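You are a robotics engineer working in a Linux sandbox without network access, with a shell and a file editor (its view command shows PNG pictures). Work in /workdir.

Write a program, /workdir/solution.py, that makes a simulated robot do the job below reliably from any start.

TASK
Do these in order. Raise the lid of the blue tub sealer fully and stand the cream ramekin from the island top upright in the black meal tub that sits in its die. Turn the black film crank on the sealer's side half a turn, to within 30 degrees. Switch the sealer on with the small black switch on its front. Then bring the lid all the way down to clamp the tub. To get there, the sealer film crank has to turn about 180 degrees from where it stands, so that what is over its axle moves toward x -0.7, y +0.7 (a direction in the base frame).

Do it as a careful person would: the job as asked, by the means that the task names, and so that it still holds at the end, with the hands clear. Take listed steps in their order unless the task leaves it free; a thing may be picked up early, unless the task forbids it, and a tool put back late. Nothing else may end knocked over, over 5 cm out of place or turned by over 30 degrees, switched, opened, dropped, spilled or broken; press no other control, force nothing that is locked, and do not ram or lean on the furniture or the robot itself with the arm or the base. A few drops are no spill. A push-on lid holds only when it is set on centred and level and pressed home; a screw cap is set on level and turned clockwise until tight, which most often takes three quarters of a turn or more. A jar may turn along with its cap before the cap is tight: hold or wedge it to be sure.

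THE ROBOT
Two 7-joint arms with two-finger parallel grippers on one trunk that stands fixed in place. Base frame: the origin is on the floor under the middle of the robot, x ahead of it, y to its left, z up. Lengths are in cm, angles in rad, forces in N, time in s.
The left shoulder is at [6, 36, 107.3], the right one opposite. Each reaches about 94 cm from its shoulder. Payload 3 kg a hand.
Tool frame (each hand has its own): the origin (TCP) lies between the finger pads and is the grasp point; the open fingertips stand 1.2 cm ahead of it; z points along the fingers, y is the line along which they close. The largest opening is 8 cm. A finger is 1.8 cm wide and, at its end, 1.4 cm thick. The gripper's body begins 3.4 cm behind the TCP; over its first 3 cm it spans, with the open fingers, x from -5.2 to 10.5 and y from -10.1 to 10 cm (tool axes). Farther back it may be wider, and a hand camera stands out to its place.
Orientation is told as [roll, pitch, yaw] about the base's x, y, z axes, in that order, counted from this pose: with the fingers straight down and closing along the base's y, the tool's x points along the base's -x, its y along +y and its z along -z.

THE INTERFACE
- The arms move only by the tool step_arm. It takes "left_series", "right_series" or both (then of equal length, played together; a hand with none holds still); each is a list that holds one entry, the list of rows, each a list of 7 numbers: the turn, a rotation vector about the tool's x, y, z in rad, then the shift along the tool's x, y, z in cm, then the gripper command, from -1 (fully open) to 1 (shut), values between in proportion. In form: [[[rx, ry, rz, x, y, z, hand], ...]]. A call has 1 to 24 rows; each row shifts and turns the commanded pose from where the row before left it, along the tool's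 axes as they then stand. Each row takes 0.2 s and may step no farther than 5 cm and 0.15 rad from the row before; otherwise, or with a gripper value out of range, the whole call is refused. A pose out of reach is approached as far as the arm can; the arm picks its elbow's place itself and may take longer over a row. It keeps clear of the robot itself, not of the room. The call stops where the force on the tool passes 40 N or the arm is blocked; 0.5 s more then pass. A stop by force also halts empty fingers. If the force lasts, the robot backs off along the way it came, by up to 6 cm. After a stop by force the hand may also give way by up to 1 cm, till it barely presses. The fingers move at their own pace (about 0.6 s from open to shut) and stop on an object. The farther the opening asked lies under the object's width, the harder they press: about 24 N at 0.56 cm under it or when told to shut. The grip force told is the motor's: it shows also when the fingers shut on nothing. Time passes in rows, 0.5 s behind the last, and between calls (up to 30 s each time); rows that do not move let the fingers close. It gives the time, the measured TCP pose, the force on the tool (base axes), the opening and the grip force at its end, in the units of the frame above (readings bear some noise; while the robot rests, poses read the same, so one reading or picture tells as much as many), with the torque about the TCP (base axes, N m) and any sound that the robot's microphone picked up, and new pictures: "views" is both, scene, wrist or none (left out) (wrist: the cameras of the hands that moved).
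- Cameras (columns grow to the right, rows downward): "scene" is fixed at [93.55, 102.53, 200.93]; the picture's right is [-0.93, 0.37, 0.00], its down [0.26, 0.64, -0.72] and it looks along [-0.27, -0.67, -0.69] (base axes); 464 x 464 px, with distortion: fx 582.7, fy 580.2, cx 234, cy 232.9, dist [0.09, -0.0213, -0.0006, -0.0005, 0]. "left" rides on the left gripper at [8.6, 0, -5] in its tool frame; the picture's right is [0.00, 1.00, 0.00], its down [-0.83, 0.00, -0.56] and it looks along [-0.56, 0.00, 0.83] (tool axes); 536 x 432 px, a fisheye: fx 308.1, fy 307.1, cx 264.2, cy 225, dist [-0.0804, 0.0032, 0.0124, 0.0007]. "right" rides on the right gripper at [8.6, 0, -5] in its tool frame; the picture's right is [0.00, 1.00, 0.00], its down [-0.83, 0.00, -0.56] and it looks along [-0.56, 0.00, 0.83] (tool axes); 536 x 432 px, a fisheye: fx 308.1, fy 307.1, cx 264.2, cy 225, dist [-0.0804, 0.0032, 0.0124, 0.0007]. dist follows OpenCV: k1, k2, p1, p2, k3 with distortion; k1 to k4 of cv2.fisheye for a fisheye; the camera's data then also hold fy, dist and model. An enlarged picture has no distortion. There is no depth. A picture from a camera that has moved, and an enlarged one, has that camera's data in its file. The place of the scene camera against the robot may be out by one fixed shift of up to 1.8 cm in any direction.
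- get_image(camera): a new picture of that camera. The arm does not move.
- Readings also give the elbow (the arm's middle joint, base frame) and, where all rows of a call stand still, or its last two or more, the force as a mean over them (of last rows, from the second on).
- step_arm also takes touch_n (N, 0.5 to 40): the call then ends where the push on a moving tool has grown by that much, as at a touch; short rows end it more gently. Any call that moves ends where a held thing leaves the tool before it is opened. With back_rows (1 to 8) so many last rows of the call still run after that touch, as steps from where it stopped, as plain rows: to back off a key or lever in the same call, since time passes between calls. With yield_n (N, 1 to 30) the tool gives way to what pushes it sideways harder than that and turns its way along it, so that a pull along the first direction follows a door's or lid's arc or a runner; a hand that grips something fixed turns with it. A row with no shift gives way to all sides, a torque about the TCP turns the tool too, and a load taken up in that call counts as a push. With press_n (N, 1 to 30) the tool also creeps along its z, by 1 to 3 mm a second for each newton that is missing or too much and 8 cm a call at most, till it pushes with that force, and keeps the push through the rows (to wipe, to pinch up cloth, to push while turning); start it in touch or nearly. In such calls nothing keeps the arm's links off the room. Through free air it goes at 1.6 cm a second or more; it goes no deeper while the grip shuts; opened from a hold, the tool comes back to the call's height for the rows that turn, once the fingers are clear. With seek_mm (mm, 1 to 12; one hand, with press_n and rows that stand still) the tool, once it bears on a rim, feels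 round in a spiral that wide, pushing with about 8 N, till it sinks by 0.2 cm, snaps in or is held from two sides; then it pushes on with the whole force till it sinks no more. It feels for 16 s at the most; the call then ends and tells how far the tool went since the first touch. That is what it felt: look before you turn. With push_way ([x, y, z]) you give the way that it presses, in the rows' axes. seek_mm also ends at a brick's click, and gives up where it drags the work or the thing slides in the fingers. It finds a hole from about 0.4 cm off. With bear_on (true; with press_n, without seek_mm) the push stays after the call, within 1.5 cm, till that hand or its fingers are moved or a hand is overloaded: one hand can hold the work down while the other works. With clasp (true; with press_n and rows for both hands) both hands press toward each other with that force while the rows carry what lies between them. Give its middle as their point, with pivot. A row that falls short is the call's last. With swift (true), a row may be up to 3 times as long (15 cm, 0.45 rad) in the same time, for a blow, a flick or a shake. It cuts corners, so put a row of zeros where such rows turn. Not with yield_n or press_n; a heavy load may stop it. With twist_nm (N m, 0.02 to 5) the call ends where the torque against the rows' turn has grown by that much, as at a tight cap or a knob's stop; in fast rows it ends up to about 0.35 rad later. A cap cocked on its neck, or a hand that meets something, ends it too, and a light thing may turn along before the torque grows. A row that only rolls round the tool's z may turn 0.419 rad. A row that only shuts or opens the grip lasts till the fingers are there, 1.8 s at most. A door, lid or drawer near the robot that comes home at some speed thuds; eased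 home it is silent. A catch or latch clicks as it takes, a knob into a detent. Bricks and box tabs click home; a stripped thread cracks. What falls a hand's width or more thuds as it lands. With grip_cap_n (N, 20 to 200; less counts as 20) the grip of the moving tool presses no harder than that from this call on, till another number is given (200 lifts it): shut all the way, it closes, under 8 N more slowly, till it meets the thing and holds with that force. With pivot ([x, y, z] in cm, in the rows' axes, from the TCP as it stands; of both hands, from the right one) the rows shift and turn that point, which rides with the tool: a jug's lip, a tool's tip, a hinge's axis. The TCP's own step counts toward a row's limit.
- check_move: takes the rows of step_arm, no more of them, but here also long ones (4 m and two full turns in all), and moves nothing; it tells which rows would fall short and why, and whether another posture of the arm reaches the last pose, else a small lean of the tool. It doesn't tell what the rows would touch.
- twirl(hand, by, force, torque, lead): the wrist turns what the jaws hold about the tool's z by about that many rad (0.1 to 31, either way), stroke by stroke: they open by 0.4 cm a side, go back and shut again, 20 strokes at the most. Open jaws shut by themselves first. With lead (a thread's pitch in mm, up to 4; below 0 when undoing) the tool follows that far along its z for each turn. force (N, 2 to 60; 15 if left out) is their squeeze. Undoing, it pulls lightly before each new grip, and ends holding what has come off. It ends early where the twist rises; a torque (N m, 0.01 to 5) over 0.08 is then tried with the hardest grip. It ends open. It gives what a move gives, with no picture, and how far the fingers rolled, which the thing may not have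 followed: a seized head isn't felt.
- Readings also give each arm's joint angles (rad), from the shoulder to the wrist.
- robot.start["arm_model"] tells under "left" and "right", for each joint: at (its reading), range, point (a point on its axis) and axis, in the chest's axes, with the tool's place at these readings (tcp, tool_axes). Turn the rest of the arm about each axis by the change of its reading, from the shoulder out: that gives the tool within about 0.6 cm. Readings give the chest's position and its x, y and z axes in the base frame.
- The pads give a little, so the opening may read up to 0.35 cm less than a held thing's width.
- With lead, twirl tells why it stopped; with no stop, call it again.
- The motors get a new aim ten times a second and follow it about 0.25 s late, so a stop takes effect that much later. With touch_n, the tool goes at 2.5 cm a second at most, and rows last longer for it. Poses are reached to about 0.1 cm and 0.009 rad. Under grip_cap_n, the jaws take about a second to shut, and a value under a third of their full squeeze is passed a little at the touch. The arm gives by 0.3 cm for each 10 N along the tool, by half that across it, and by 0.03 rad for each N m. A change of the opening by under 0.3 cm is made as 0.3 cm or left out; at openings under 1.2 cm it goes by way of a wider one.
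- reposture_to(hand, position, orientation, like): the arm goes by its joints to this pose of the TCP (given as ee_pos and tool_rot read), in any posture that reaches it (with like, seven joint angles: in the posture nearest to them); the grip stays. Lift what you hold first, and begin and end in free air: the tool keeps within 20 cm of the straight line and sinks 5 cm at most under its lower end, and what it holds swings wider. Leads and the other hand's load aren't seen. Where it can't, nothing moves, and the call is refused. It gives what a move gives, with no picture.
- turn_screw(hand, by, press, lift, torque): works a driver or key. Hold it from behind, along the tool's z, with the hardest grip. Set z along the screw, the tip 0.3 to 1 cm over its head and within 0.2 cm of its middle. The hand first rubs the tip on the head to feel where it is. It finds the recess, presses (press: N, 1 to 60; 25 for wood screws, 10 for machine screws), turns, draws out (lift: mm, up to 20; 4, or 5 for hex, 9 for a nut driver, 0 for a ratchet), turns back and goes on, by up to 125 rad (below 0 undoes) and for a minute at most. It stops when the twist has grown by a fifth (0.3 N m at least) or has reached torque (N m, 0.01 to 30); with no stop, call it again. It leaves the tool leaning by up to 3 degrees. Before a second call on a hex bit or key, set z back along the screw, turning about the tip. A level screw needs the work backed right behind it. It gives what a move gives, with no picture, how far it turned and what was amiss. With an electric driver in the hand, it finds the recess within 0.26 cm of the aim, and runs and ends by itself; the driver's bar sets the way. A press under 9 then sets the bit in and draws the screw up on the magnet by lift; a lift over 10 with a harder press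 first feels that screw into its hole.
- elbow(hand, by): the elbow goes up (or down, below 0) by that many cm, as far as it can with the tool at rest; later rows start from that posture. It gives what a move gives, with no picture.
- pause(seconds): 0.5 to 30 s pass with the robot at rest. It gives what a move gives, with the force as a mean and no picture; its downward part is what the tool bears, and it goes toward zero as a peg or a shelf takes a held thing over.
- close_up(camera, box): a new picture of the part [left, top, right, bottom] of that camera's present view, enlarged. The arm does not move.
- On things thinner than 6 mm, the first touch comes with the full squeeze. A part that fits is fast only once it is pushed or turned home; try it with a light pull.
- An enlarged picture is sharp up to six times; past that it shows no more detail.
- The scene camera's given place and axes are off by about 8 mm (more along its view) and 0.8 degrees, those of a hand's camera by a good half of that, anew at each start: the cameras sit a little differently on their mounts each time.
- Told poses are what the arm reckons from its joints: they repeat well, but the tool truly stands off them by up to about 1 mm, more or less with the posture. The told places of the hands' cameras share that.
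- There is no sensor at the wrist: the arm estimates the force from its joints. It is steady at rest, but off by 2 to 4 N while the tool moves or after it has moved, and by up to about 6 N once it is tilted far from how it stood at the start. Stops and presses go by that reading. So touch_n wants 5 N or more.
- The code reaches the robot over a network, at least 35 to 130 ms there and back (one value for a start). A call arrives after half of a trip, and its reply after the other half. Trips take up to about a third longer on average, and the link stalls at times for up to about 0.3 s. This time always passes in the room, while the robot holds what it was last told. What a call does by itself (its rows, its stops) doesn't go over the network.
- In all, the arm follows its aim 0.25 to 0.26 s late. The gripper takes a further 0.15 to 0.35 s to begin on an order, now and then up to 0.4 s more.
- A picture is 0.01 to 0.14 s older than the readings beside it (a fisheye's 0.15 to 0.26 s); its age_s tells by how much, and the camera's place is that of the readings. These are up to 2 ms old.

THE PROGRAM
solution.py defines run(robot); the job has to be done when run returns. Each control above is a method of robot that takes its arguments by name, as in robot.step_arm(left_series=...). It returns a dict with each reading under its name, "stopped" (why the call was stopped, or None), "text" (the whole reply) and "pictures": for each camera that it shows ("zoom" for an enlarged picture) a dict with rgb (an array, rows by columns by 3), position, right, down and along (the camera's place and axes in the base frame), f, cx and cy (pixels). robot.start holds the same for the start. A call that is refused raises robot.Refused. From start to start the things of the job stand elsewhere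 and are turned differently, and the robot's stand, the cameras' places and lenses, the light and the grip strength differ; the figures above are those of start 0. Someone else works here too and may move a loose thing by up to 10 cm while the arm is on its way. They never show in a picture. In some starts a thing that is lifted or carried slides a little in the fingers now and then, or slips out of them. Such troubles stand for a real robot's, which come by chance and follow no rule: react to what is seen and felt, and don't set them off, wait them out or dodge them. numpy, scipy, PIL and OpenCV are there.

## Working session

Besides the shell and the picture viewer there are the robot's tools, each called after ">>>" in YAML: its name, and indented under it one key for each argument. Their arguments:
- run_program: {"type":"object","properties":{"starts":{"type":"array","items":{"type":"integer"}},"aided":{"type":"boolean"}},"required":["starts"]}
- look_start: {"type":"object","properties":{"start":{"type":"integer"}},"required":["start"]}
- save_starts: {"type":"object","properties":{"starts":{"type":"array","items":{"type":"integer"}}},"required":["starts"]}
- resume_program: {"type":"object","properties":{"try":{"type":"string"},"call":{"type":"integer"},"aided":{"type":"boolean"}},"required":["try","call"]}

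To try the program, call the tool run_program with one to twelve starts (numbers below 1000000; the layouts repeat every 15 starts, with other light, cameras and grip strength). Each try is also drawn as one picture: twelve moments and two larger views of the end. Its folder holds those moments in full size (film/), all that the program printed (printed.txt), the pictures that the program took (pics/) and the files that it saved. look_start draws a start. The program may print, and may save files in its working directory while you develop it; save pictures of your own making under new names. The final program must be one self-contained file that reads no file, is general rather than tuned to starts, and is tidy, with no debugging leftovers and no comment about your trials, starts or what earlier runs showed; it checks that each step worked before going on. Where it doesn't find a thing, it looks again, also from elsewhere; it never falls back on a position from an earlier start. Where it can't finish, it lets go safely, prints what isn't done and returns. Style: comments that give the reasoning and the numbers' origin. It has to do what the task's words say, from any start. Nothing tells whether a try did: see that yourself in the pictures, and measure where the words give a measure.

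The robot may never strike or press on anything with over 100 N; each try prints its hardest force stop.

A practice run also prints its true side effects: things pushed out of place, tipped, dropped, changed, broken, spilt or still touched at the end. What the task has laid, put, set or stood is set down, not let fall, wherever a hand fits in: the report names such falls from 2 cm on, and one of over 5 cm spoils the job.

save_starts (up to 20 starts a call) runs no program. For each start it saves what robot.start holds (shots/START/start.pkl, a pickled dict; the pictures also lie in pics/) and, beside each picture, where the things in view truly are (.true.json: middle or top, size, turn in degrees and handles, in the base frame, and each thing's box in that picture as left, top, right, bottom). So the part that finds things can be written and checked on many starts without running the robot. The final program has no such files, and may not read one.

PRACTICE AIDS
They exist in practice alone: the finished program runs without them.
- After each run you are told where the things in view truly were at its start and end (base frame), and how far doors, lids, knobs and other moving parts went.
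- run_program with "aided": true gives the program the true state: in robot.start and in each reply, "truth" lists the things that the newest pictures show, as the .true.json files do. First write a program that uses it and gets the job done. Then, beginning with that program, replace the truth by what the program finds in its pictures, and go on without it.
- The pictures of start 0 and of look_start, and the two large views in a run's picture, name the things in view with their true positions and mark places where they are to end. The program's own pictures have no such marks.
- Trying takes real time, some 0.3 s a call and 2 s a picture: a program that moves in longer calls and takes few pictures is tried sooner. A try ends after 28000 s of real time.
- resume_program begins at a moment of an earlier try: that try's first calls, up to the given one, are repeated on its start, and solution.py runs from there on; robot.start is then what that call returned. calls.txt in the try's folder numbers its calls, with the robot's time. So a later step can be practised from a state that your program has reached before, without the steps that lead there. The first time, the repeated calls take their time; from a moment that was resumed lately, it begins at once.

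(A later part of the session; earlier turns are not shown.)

>>> run_program:
  starts: [4101,5237,6348,7459,8560,9671,10782,11893,12904,13015,14126,15237]
  aided: false

```text
start 4101: the program ran to its end; ended at 276 s after 183 calls; force stops 0; side effects: none; picture: runs/030_start4101/film.png
truly, at the start (base frame, cm): sealer lid middle [69.7, 30.7, 101.6], turned to 3.0 degrees (shut 0.0, open 85.0); ramekin middle [39.5, 39.9, 90.0], turned -3.0 degrees; sealer film crank middle [80.4, 18.6, 97.2], turned to -0.0 degrees (shut 0.0, open 360.0); tub sealer power switch middle [66.9, 47.7, 90.9], turned to -0.0 degrees (shut 0.0, open 50.0)
truly, at the end (base frame, cm): sealer lid middle [69.7, 30.7, 101.1], turned to 0.1 degrees (shut 0.0, open 85.0); sealer film crank middle [80.4, 18.6, 96.8], turned to 178.5 degrees (shut 0.0, open 360.0); tub sealer power switch middle [66.9, 47.7, 92.3], turned to 49.9 degrees (shut 0.0, open 50.0)
truly, parts that move: sealer lid turns from 0 (shut) to 85 (open) degrees: 3 at the start, -0 to 85 on the way, 0.1 at the end; sealer film crank turns from 0 (shut) to 360 (open) degrees: -0 at the start, -0.4 to 178.6 on the way, 178.5 at the end; tub sealer power switch turns from 0 (shut) to 50 (open) degrees: -0 at the start, -0 to 49.9 on the way, 49.9 at the end; label printer print button slides from 0 (shut) to 5 (open) mm: -0 at the start, -0 to -0 on the way, -0 at the end; printer roll cover turns from 0 (shut) to 95 (open) degrees: -0 at the start, -0 to -0 on the way, -0 at the end; label printer power switch turns from 0 (shut) to 50 (open) degrees: -0 at the start, -0 to -0 on the way, -0 at the end; spray bottle trigger turns from 0 (shut) to 20 (open) degrees: -0 at the start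, -0 to -0 on the way, -0 at the end; thermometer switch slides from 0 (shut) to 12 (open) mm: 0 at the start, 0 to 0 on the way, 0 at the end
Done: ramekin in the tub, crank turned, sealer on, lid clamped.

start 5237: the program ran to its end; ended at 264 s after 184 calls; force stops 0; side effects: none; picture: runs/030_start5237/film.png
truly, at the start (base frame, cm): sealer lid middle [71.0, 2.4, 101.6], turned to 3.0 degrees (shut 0.0, open 85.0); ramekin middle [62.5, 29.4, 90.0], turned 58.0 degrees; sealer film crank middle [70.0, -13.7, 97.2], turned to -0.0 degrees (shut 0.0, open 360.0); tub sealer power switch middle [81.0, 16.4, 90.9], turned to -0.0 degrees (shut 0.0, open 50.0)
truly, at the end (base frame, cm): sealer lid middle [71.0, 2.4, 101.1], turned to 0.1 degrees (shut 0.0, open 85.0); sealer film crank middle [70.0, -13.7, 96.8], turned to 180.2 degrees (shut 0.0, open 360.0); tub sealer power switch middle [81.0, 16.4, 92.3], turned to 49.8 degrees (shut 0.0, open 50.0)
truly, parts that move: sealer lid turns from 0 (shut) to 85 (open) degrees: 3 at the start, -0 to 85 on the way, 0.1 at the end; sealer film crank turns from 0 (shut) to 360 (open) degrees: -0 at the start, -2.8 to 180.2 on the way, 180.2 at the end; tub sealer power switch turns from 0 (shut) to 50 (open) degrees: -0 at the start, -0 to 49.8 on the way, 49.8 at the end; label printer print button slides from 0 (shut) to 5 (open) mm: -0 at the start, -0 to -0 on the way, -0 at the end; printer roll cover turns from 0 (shut) to 95 (open) degrees: -0 at the start, -0 to -0 on the way, -0 at the end; spray bottle trigger turns from 0 (shut) to 20 (open) degrees: -0 at the start, -0 to -0 on the way, -0 at the end; label printer power switch turns from 0 (shut) to 50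 (open) degrees: -0 at the start, -0 to -0 on the way, -0 at the end; thermometer switch slides from 0 (shut) to 12 (open) mm: 0 at the start, 0 to 0 on the way, 0 at the end
Done: ramekin in the tub, crank turned, sealer on, lid clamped.

start 6348: the program ran to its end; ended at 289 s after 189 calls; force stops 0; side effects: none; picture: runs/030_start6348/film.png
truly, at the start (base frame, cm): sealer lid middle [71.0, -27.6, 101.6], turned to 3.0 degrees (shut 0.0, open 85.0); ramekin middle [61.7, 5.9, 90.0], turned 90.0 degrees; sealer film crank middle [70.1, -43.7, 97.2], turned to -0.0 degrees (shut 0.0, open 360.0); tub sealer power switch middle [81.0, -13.5, 90.9], turned to -0.0 degrees (shut 0.0, open 50.0)
truly, at the end (base frame, cm): sealer lid middle [71.0, -27.6, 101.1], turned to 0.1 degrees (shut 0.0, open 85.0); sealer film crank middle [70.1, -43.7, 96.8], turned to 180.8 degrees (shut 0.0, open 360.0); tub sealer power switch middle [81.0, -13.5, 92.3], turned to 49.8 degrees (shut 0.0, open 50.0)
truly, parts that move: sealer lid turns from 0 (shut) to 85 (open) degrees: 3 at the start, -0 to 85 on the way, 0.1 at the end; sealer film crank turns from 0 (shut) to 360 (open) degrees: -0 at the start, -0 to 180.8 on the way, 180.8 at the end; tub sealer power switch turns from 0 (shut) to 50 (open) degrees: -0 at the start, -0 to 49.8 on the way, 49.8 at the end; label printer print button slides from 0 (shut) to 5 (open) mm: -0 at the start, -0 to -0 on the way, -0 at the end; printer roll cover turns from 0 (shut) to 95 (open) degrees: -0 at the start, -0 to -0 on the way, -0 at the end; spray bottle trigger turns from 0 (shut) to 20 (open) degrees: -0 at the start, -0 to -0 on the way, -0 at the end; label printer power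 switch turns from 0 (shut) to 50 (open) degrees: -0 at the start, -0 to -0 on the way, -0 at the end; thermometer switch slides from 0 (shut) to 12 (open) mm: 0 at the start, 0 to 0 on the way, 0 at the end
Done: ramekin in the tub, crank turned, sealer on, lid clamped.

start 7459: the program ran to its end; ended at 290 s after 202 calls; force stops 0; side effects: none; picture: runs/030_start7459/film.png
truly, at the start (base frame, cm): sealer lid middle [30.7, -69.7, 101.6], turned to 3.0 degrees (shut 0.0, open 85.0); ramekin middle [36.8, -42.3, 90.0], turned -135.0 degrees; sealer film crank middle [18.6, -80.4, 97.2], turned to -0.0 degrees (shut 0.0, open 360.0); tub sealer power switch middle [47.7, -66.8, 90.9], turned to -0.0 degrees (shut 0.0, open 50.0)
truly, at the end (base frame, cm): sealer lid middle [30.7, -69.7, 101.1], turned to 0.1 degrees (shut 0.0, open 85.0); ramekin middle [31.0, -69.3, 96.9], turned -150.0 degrees; sealer film crank middle [18.7, -80.4, 96.9], turned to 168.4 degrees (shut 0.0, open 360.0); tub sealer power switch middle [47.7, -66.8, 92.3], turned to 49.8 degrees (shut 0.0, open 50.0)
truly, parts that move: sealer lid turns from 0 (shut) to 85 (open) degrees: 3 at the start, -0 to 85 on the way, 0.1 at the end; sealer film crank turns from 0 (shut) to 360 (open) degrees: -0 at the start, -0 to 168.5 on the way, 168.4 at the end; tub sealer power switch turns from 0 (shut) to 50 (open) degrees: -0 at the start, -0 to 49.8 on the way, 49.8 at the end; label printer print button slides from 0 (shut) to 5 (open) mm: -0 at the start, -0 to -0 on the way, -0 at the end; spray bottle trigger turns from 0 (shut) to 20 (open) degrees: -0 at the start, -0 to -0 on the way, -0 at the end; printer roll cover turns from 0 (shut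) to 95 (open) degrees: -0 at the start, -0 to -0 on the way, -0 at the end; label printer power switch turns from 0 (shut) to 50 (open) degrees: -0 at the start, -0 to -0 on the way, -0 at the end; thermometer switch slides from 0 (shut) to 12 (open) mm: 0 at the start, 0 to 0 on the way, 0 at the end
Done: ramekin in the tub, crank turned, sealer on, lid clamped.

start 8560: the program ran to its end; ended at 254 s after 177 calls; force stops 0; side effects: none; picture: runs/030_start8560/film.png
truly, at the start (base frame, cm): sealer lid middle [66.2, 34.2, 101.6], turned to 3.0 degrees (shut 0.0, open 85.0); ramekin middle [41.6, 52.8, 90.0], turned -138.0 degrees; sealer film crank middle [76.9, 22.2, 97.2], turned to -0.0 degrees (shut 0.0, open 360.0); tub sealer power switch middle [63.3, 51.3, 90.9], turned to -0.0 degrees (shut 0.0, open 50.0)
truly, at the end (base frame, cm): sealer lid middle [66.2, 34.2, 101.1], turned to 0.1 degrees (shut 0.0, open 85.0); sealer film crank middle [76.9, 22.2, 96.8], turned to 179.2 degrees (shut 0.0, open 360.0); tub sealer power switch middle [63.3, 51.3, 92.3], turned to 49.8 degrees (shut 0.0, open 50.0)
truly, parts that move: sealer lid turns from 0 (shut) to 85 (open) degrees: 3 at the start, 0 to 85 on the way, 0.1 at the end; sealer film crank turns from 0 (shut) to 360 (open) degrees: -0 at the start, -1.3 to 179.2 on the way, 179.2 at the end; tub sealer power switch turns from 0 (shut) to 50 (open) degrees: -0 at the start, -0 to 49.8 on the way, 49.8 at the end; label printer print button slides from 0 (shut) to 5 (open) mm: -0 at the start, -0 to -0 on the way, -0 at the end; printer roll cover turns from 0 (shut) to 95 (open) degrees: -0 at the start, -0 to -0 on the way, -0 at the end; spray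 bottle trigger turns from 0 (shut) to 20 (open) degrees: -0 at the start, -0 to -0 on the way, -0 at the end; thermometer switch slides from 0 (shut) to 12 (open) mm: 0 at the start, 0 to 0 on the way, 0 at the end; label printer power switch turns from 0 (shut) to 50 (open) degrees: -0 at the start, -0 to -0 on the way, -0 at the end
Done: ramekin in the tub, crank turned, sealer on, lid clamped.

start 9671: the program ran to its end; ended at 269 s after 181 calls; force stops 0; side effects: none; picture: runs/030_start9671/film.png
truly, at the start (base frame, cm): sealer lid middle [71.0, 2.4, 101.6], turned to 3.0 degrees (shut 0.0, open 85.0); ramekin middle [64.3, 34.4, 90.0], turned -12.0 degrees; sealer film crank middle [70.0, -13.7, 97.2], turned to -0.0 degrees (shut 0.0, open 360.0); tub sealer power switch middle [81.0, 16.4, 90.9], turned to -0.0 degrees (shut 0.0, open 50.0)
truly, at the end (base frame, cm): sealer lid middle [71.0, 2.4, 101.1], turned to 0.1 degrees (shut 0.0, open 85.0); sealer film crank middle [70.0, -13.7, 96.8], turned to 177.0 degrees (shut 0.0, open 360.0); tub sealer power switch middle [81.0, 16.4, 92.3], turned to 49.9 degrees (shut 0.0, open 50.0)
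truly, parts that move: sealer lid turns from 0 (shut) to 85 (open) degrees: 3 at the start, -0 to 85 on the way, 0.1 at the end; sealer film crank turns from 0 (shut) to 360 (open) degrees: -0 at the start, -1.1 to 177.1 on the way, 177 at the end; tub sealer power switch turns from 0 (shut) to 50 (open) degrees: -0 at the start, -0 to 49.9 on the way, 49.9 at the end; label printer print button slides from 0 (shut) to 5 (open) mm: -0 at the start, -0 to -0 on the way, -0 at the end; printer roll cover turns from 0 (shut) to 95 (open) degrees: -0 at the start, -0 to -0 on the way, -0 at the end; spray bottle trigger turns from 0 (shut) to 20 (open) degrees: -0 at the start, -0 to -0 on the way, -0 at the end; label printer power switch turns from 0 (shut) to 50 (open) degrees: -0 at the start, -0 to -0 on the way, -0 at the end; thermometer switch slides from 0 (shut) to 12 (open) mm: 0 at the start, 0 to 0 on the way, 0 at the end
Done: ramekin in the tub, crank turned, sealer on, lid clamped.

start 10782: the program ran to its end; ended at 291 s after 187 calls; force stops 0; side effects: none; picture: runs/030_start10782/film.png
truly, at the start (base frame, cm): sealer lid middle [71.0, -22.6, 101.6], turned to 3.0 degrees (shut 0.0, open 85.0); ramekin middle [76.2, 9.0, 90.0], turned 96.0 degrees; sealer film crank middle [70.1, -38.7, 97.2], turned to -0.0 degrees (shut 0.0, open 360.0); tub sealer power switch middle [81.0, -8.5, 90.9], turned to -0.0 degrees (shut 0.0, open 50.0)
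truly, at the end (base frame, cm): sealer lid middle [71.0, -22.6, 101.1], turned to 0.1 degrees (shut 0.0, open 85.0); ramekin middle [71.1, -21.4, 96.9], turned 58.0 degrees; meal tub middle [71.0, -22.0, 96.7], turned 0.0 degrees; sealer film crank middle [70.1, -38.7, 96.8], turned to 175.2 degrees (shut 0.0, open 360.0); tub sealer power switch middle [81.0, -8.5, 92.3], turned to 49.8 degrees (shut 0.0, open 50.0)
truly, parts that move: sealer lid turns from 0 (shut) to 85 (open) degrees: 3 at the start, 0 to 85 on the way, 0.1 at the end; sealer film crank turns from 0 (shut) to 360 (open) degrees: -0 at the start, -0 to 175.3 on the way, 175.2 at the end; tub sealer power switch turns from 0 (shut) to 50 (open) degrees: -0 at the start, -0 to 49.8 on the way, 49.8 at the end; label printer print button slides from 0 (shut) to 5 (open) mm: -0 at the start, -0 to -0 on the way, -0 at the end; thermometer switch slides from 0 (shut) to 12 (open) mm: 0 at the start, 0 to 0 on the way, 0 at the end; spray bottle trigger turns from 0 (shut) to 20 (open) degrees: -0 at the start, -0 to -0 on the way, -0 at the end; printer roll cover turns from 0 (shut) to 95 (open) degrees: -0 at the start, -0 to -0 on the way, -0 at the end; label printer power switch turns from 0 (shut) to 50 (open) degrees: -0 at the start, -0 to -0 on the way, -0 at the end
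Done: ramekin in the tub, crank turned, sealer on, lid clamped.

start 11893: the program ran to its end; ended at 273 s after 173 calls; force stops 0; side effects: none; picture: runs/030_start11893/film.png
truly, at the start (base frame, cm): sealer lid middle [47.4, -16.0, 101.6], turned to 3.0 degrees (shut 0.0, open 85.0); ramekin middle [74.0, -0.5, 90.0], turned 61.0 degrees; sealer film crank middle [31.3, -15.1, 97.2], turned to -0.0 degrees (shut 0.0, open 360.0); tub sealer power switch middle [61.5, -26.0, 90.9], turned to -0.0 degrees (shut 0.0, open 50.0); label printer plug middle [29.2, -45.0, 107.5], turned 90.0 degrees
truly, at the end (base frame, cm): sealer lid middle [47.4, -16.0, 101.1], turned to 0.1 degrees (shut 0.0, open 85.0); ramekin middle [48.6, -16.1, 96.9], turned -42.0 degrees; meal tub middle [48.0, -16.0, 96.7], turned -90.0 degrees; sealer film crank middle [31.3, -15.1, 96.8], turned to 177.6 degrees (shut 0.0, open 360.0); tub sealer power switch middle [61.5, -26.0, 92.3], turned to 49.9 degrees (shut 0.0, open 50.0); label printer plug middle [29.2, -45.0, 107.5], turned 90.0 degrees
truly, parts that move: sealer lid turns from 0 (shut) to 85 (open) degrees: 3 at the start, -0 to 85 on the way, 0.1 at the end; sealer film crank turns from 0 (shut) to 360 (open) degrees: -0 at the start, -0 to 177.6 on the way, 177.6 at the end; tub sealer power switch turns from 0 (shut) to 50 (open) degrees: -0 at the start, -0 to 49.9 on the way, 49.9 at the end; label printer print button slides from 0 (shut) to 5 (open) mm: -0 at the start, -0 to -0 on the way, -0 at the end; spray bottle trigger turns from 0 (shut) to 20 (open) degrees: -0 at the start, -0 to -0 on the way, -0 at the end; printer roll cover turns from 0 (shut) to 95 (open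) degrees: -0 at the start, -0 to -0 on the way, -0 at the end; label printer power switch turns from 0 (shut) to 50 (open) degrees: -0 at the start, -0 to -0 on the way, -0 at the end; thermometer switch slides from 0 (shut) to 12 (open) mm: 0 at the start, 0 to 0 on the way, 0 at the end
Done: ramekin in the tub, crank turned, sealer on, lid clamped.

start 12904: the program ran to its end; ended at 262 s after 175 calls; force stops 0; side effects: none; picture: runs/030_start12904/film.png
truly, at the start (base frame, cm): sealer lid middle [30.7, -69.7, 101.6], turned to 3.0 degrees (shut 0.0, open 85.0); ramekin middle [36.8, -42.3, 90.0], turned -135.0 degrees; sealer film crank middle [18.6, -80.4, 97.2], turned to -0.0 degrees (shut 0.0, open 360.0); tub sealer power switch middle [47.7, -66.8, 90.9], turned to -0.0 degrees (shut 0.0, open 50.0)
truly, at the end (base frame, cm): sealer lid middle [30.7, -69.7, 101.1], turned to 0.1 degrees (shut 0.0, open 85.0); ramekin middle [31.2, -69.2, 96.9], turned -150.0 degrees; sealer film crank middle [18.7, -80.4, 96.8], turned to 178.6 degrees (shut 0.0, open 360.0); tub sealer power switch middle [47.7, -66.8, 92.3], turned to 49.8 degrees (shut 0.0, open 50.0)
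truly, parts that move: sealer lid turns from 0 (shut) to 85 (open) degrees: 3 at the start, 0 to 85 on the way, 0.1 at the end; sealer film crank turns from 0 (shut) to 360 (open) degrees: -0 at the start, -4.3 to 178.7 on the way, 178.6 at the end; tub sealer power switch turns from 0 (shut) to 50 (open) degrees: -0 at the start, -0 to 49.8 on the way, 49.8 at the end; label printer print button slides from 0 (shut) to 5 (open) mm: -0 at the start, -0 to -0 on the way, -0 at the end; spray bottle trigger turns from 0 (shut) to 20 (open) degrees: -0 at the start, -0 to -0 on the way, -0 at the end; printer roll cover turns from 0 (shut) to 95 (open) degrees: -0 at the start, -0 to -0 on the way, -0 at the end; thermometer switch slides from 0 (shut) to 12 (open) mm: 0 at the start, 0 to 0 on the way, 0 at the end; label printer power switch turns from 0 (shut) to 50 (open) degrees: -0 at the start, -0 to -0 on the way, -0 at the end
Done: ramekin in the tub, crank turned, sealer on, lid clamped.

start 13015: the program ran to its end; ended at 273 s after 190 calls; force stops 0; side effects: none; picture: runs/030_start13015/film.png
truly, at the start (base frame, cm): sealer lid middle [66.2, 34.2, 101.6], turned to 3.0 degrees (shut 0.0, open 85.0); ramekin middle [41.6, 52.8, 90.0], turned -138.0 degrees; sealer film crank middle [76.9, 22.2, 97.2], turned to -0.0 degrees (shut 0.0, open 360.0); tub sealer power switch middle [63.3, 51.2, 90.9], turned to -0.0 degrees (shut 0.0, open 50.0)
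truly, at the end (base frame, cm): sealer lid middle [66.2, 34.2, 101.1], turned to 0.1 degrees (shut 0.0, open 85.0); sealer film crank middle [76.9, 22.2, 96.8], turned to 180.6 degrees (shut 0.0, open 360.0); tub sealer power switch middle [63.3, 51.2, 92.3], turned to 49.8 degrees (shut 0.0, open 50.0)
truly, parts that move: sealer lid turns from 0 (shut) to 85 (open) degrees: 3 at the start, -0 to 85 on the way, 0.1 at the end; sealer film crank turns from 0 (shut) to 360 (open) degrees: -0 at the start, -1.5 to 180.6 on the way, 180.6 at the end; tub sealer power switch turns from 0 (shut) to 50 (open) degrees: -0 at the start, -0 to 49.8 on the way, 49.8 at the end; label printer print button slides from 0 (shut) to 5 (open) mm: -0 at the start, -0 to -0 on the way, -0 at the end; printer roll cover turns from 0 (shut) to 95 (open) degrees: -0 at the start, -0 to -0 on the way, -0 at the end; spray bottle trigger turns from 0 (shut) to 20 (open) degrees: -0 at the start, -0 to -0 on the way, -0 at the end; thermometer switch slides from 0 (shut) to 12 (open) mm: 0 at the start, 0 to 0 on the way, 0 at the end; label printer power switch turns from 0 (shut) to 50 (open) degrees: -0 at the start, -0 to -0 on the way, -0 at the end
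Done: ramekin in the tub, crank turned, sealer on, lid clamped.

start 14126: the program ran to its end; ended at 252 s after 176 calls; force stops 0; side effects: none; picture: runs/030_start14126/film.png
truly, at the start (base frame, cm): sealer lid middle [71.0, 2.4, 101.6], turned to 3.0 degrees (shut 0.0, open 85.0); ramekin middle [64.3, 34.4, 90.0], turned -12.0 degrees; sealer film crank middle [70.1, -13.7, 97.2], turned to -0.0 degrees (shut 0.0, open 360.0); tub sealer power switch middle [81.0, 16.5, 90.9], turned to -0.0 degrees (shut 0.0, open 50.0)
truly, at the end (base frame, cm): sealer lid middle [71.0, 2.4, 101.1], turned to 0.1 degrees (shut 0.0, open 85.0); sealer film crank middle [70.1, -13.7, 96.8], turned to 181.8 degrees (shut 0.0, open 360.0); tub sealer power switch middle [81.0, 16.5, 92.3], turned to 49.9 degrees (shut 0.0, open 50.0)
truly, parts that move: sealer lid turns from 0 (shut) to 85 (open) degrees: 3 at the start, 0 to 85 on the way, 0.1 at the end; sealer film crank turns from 0 (shut) to 360 (open) degrees: -0 at the start, -1 to 181.8 on the way, 181.8 at the end; tub sealer power switch turns from 0 (shut) to 50 (open) degrees: -0 at the start, -0 to 49.9 on the way, 49.9 at the end; printer roll cover turns from 0 (shut) to 95 (open) degrees: -0 at the start, -0 to -0 on the way, -0 at the end; spray bottle trigger turns from 0 (shut) to 20 (open) degrees: -0 at the start, -0 to -0 on the way, -0 at the end; label printer print button slides from 0 (shut) to 5 (open) mm: -0 at the start, -0 to -0 on the way, -0 at the end; label printer power switch turns from 0 (shut) to 50 (open) degrees: -0 at the start, -0 to -0 on the way, -0 at the end; fork drawer slides from 0 (shut) to 384 (open) mm: 0 at the start, 0 to 0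 on the way, 0 at the end
Done: ramekin in the tub, crank turned, sealer on, lid clamped.

start 15237: the program ran to its end; ended at 277 s after 178 calls; force stops 0; side effects: none; picture: runs/030_start15237/film.png
truly, at the start (base frame, cm): sealer lid middle [71.0, -22.6, 101.6], turned to 3.0 degrees (shut 0.0, open 85.0); ramekin middle [76.2, 9.0, 90.0], turned 96.0 degrees; sealer film crank middle [70.0, -38.7, 97.2], turned to -0.0 degrees (shut 0.0, open 360.0); tub sealer power switch middle [81.0, -8.6, 90.9], turned to -0.0 degrees (shut 0.0, open 50.0)
truly, at the end (base frame, cm): sealer lid middle [71.0, -22.6, 101.1], turned to 0.1 degrees (shut 0.0, open 85.0); ramekin middle [71.1, -22.1, 96.9], turned 39.0 degrees; meal tub middle [71.0, -22.0, 96.7], turned 0.0 degrees; sealer film crank middle [70.0, -38.7, 96.8], turned to 181.9 degrees (shut 0.0, open 360.0); tub sealer power switch middle [81.0, -8.6, 92.3], turned to 49.9 degrees (shut 0.0, open 50.0)
truly, parts that move: sealer lid turns from 0 (shut) to 85 (open) degrees: 3 at the start, -0 to 85 on the way, 0.1 at the end; sealer film crank turns from 0 (shut) to 360 (open) degrees: -0 at the start, -0.5 to 181.9 on the way, 181.9 at the end; tub sealer power switch turns from 0 (shut) to 50 (open) degrees: -0 at the start, -0 to 49.9 on the way, 49.9 at the end; label printer print button slides from 0 (shut) to 5 (open) mm: -0 at the start, -0 to -0 on the way, -0 at the end; thermometer switch slides from 0 (shut) to 12 (open) mm: 0 at the start, 0 to 0 on the way, 0 at the end; spray bottle trigger turns from 0 (shut) to 20 (open) degrees: -0 at the start, -0 to -0 on the way, -0 at the end; printer roll cover turns from 0 (shut) to 95 (open) degrees: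 -0 at the start, -0 to -0 on the way, -0 at the end; label printer power switch turns from 0 (shut) to 50 (open) degrees: -0 at the start, -0 to -0 on the way, -0 at the end
Done: ramekin in the tub, crank turned, sealer on, lid clamped.
```

```bash
cd /workdir && python dev/t_tub2.py 'runs/030_*' 2>&1 | tail -3; grep -l "Trying again\|Stopped" runs/02[67]_*/printed.txt runs/030_*/printed.txt; echo "retries listed above (if any)"; md5sum solution.py runs/030_start15237/solution.py; grep -n -i -E "open\(|pickle|truth|trial|start [0-9]|debug" solution.py
```

```text
12
retries listed above (if any)
79094fe38e05bb34531627254b402469  solution.py
79094fe38e05bb34531627254b402469  runs/030_start15237/solution.py
```

View /workdir/pics/tubs2.png

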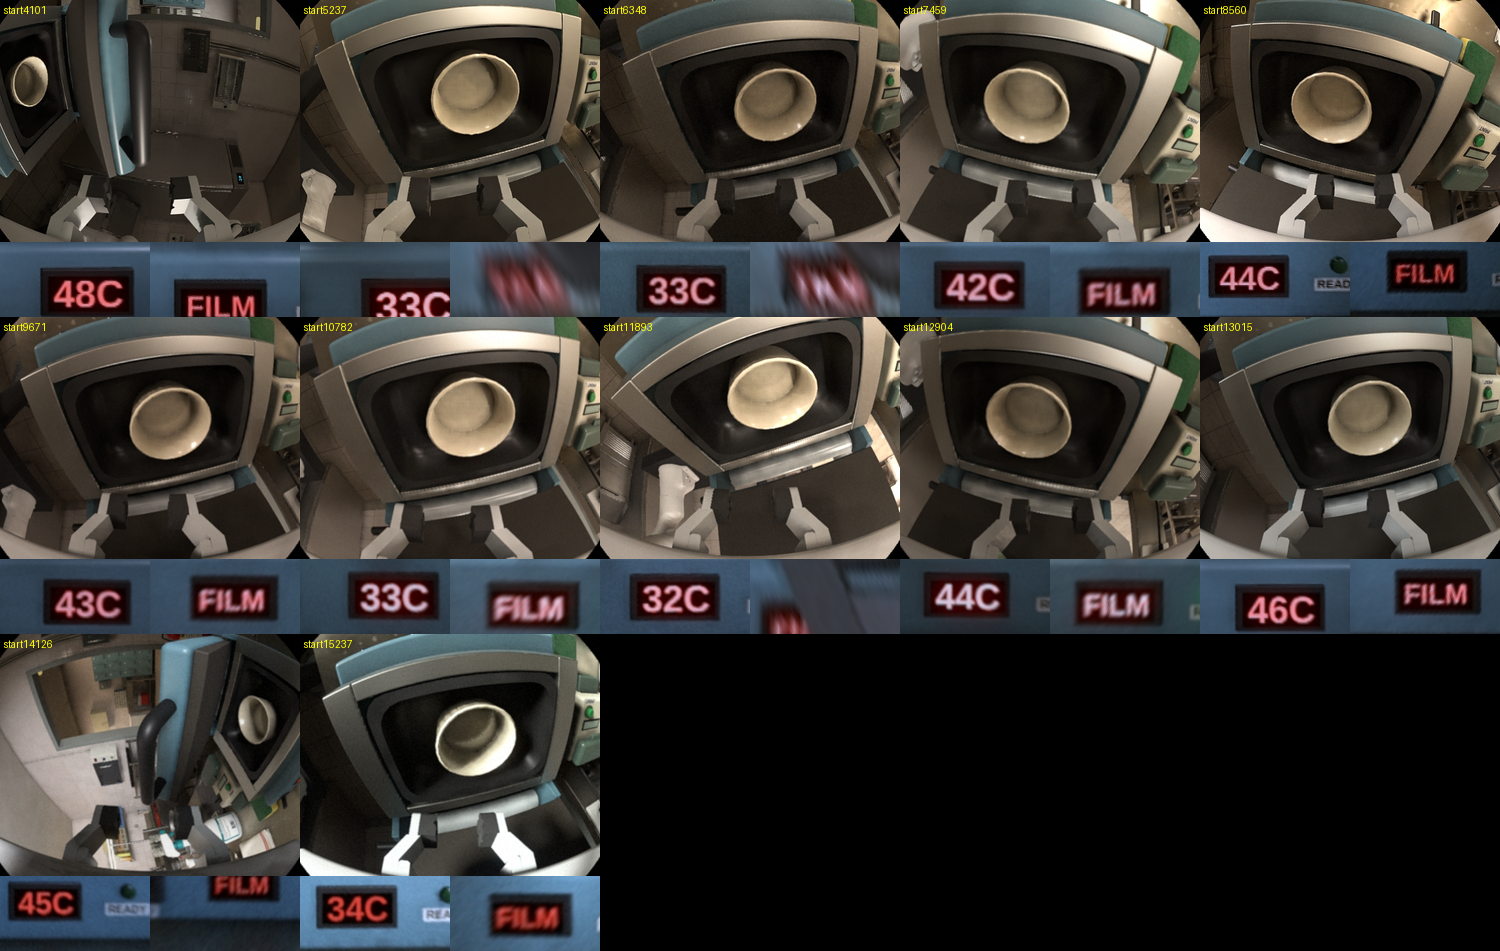

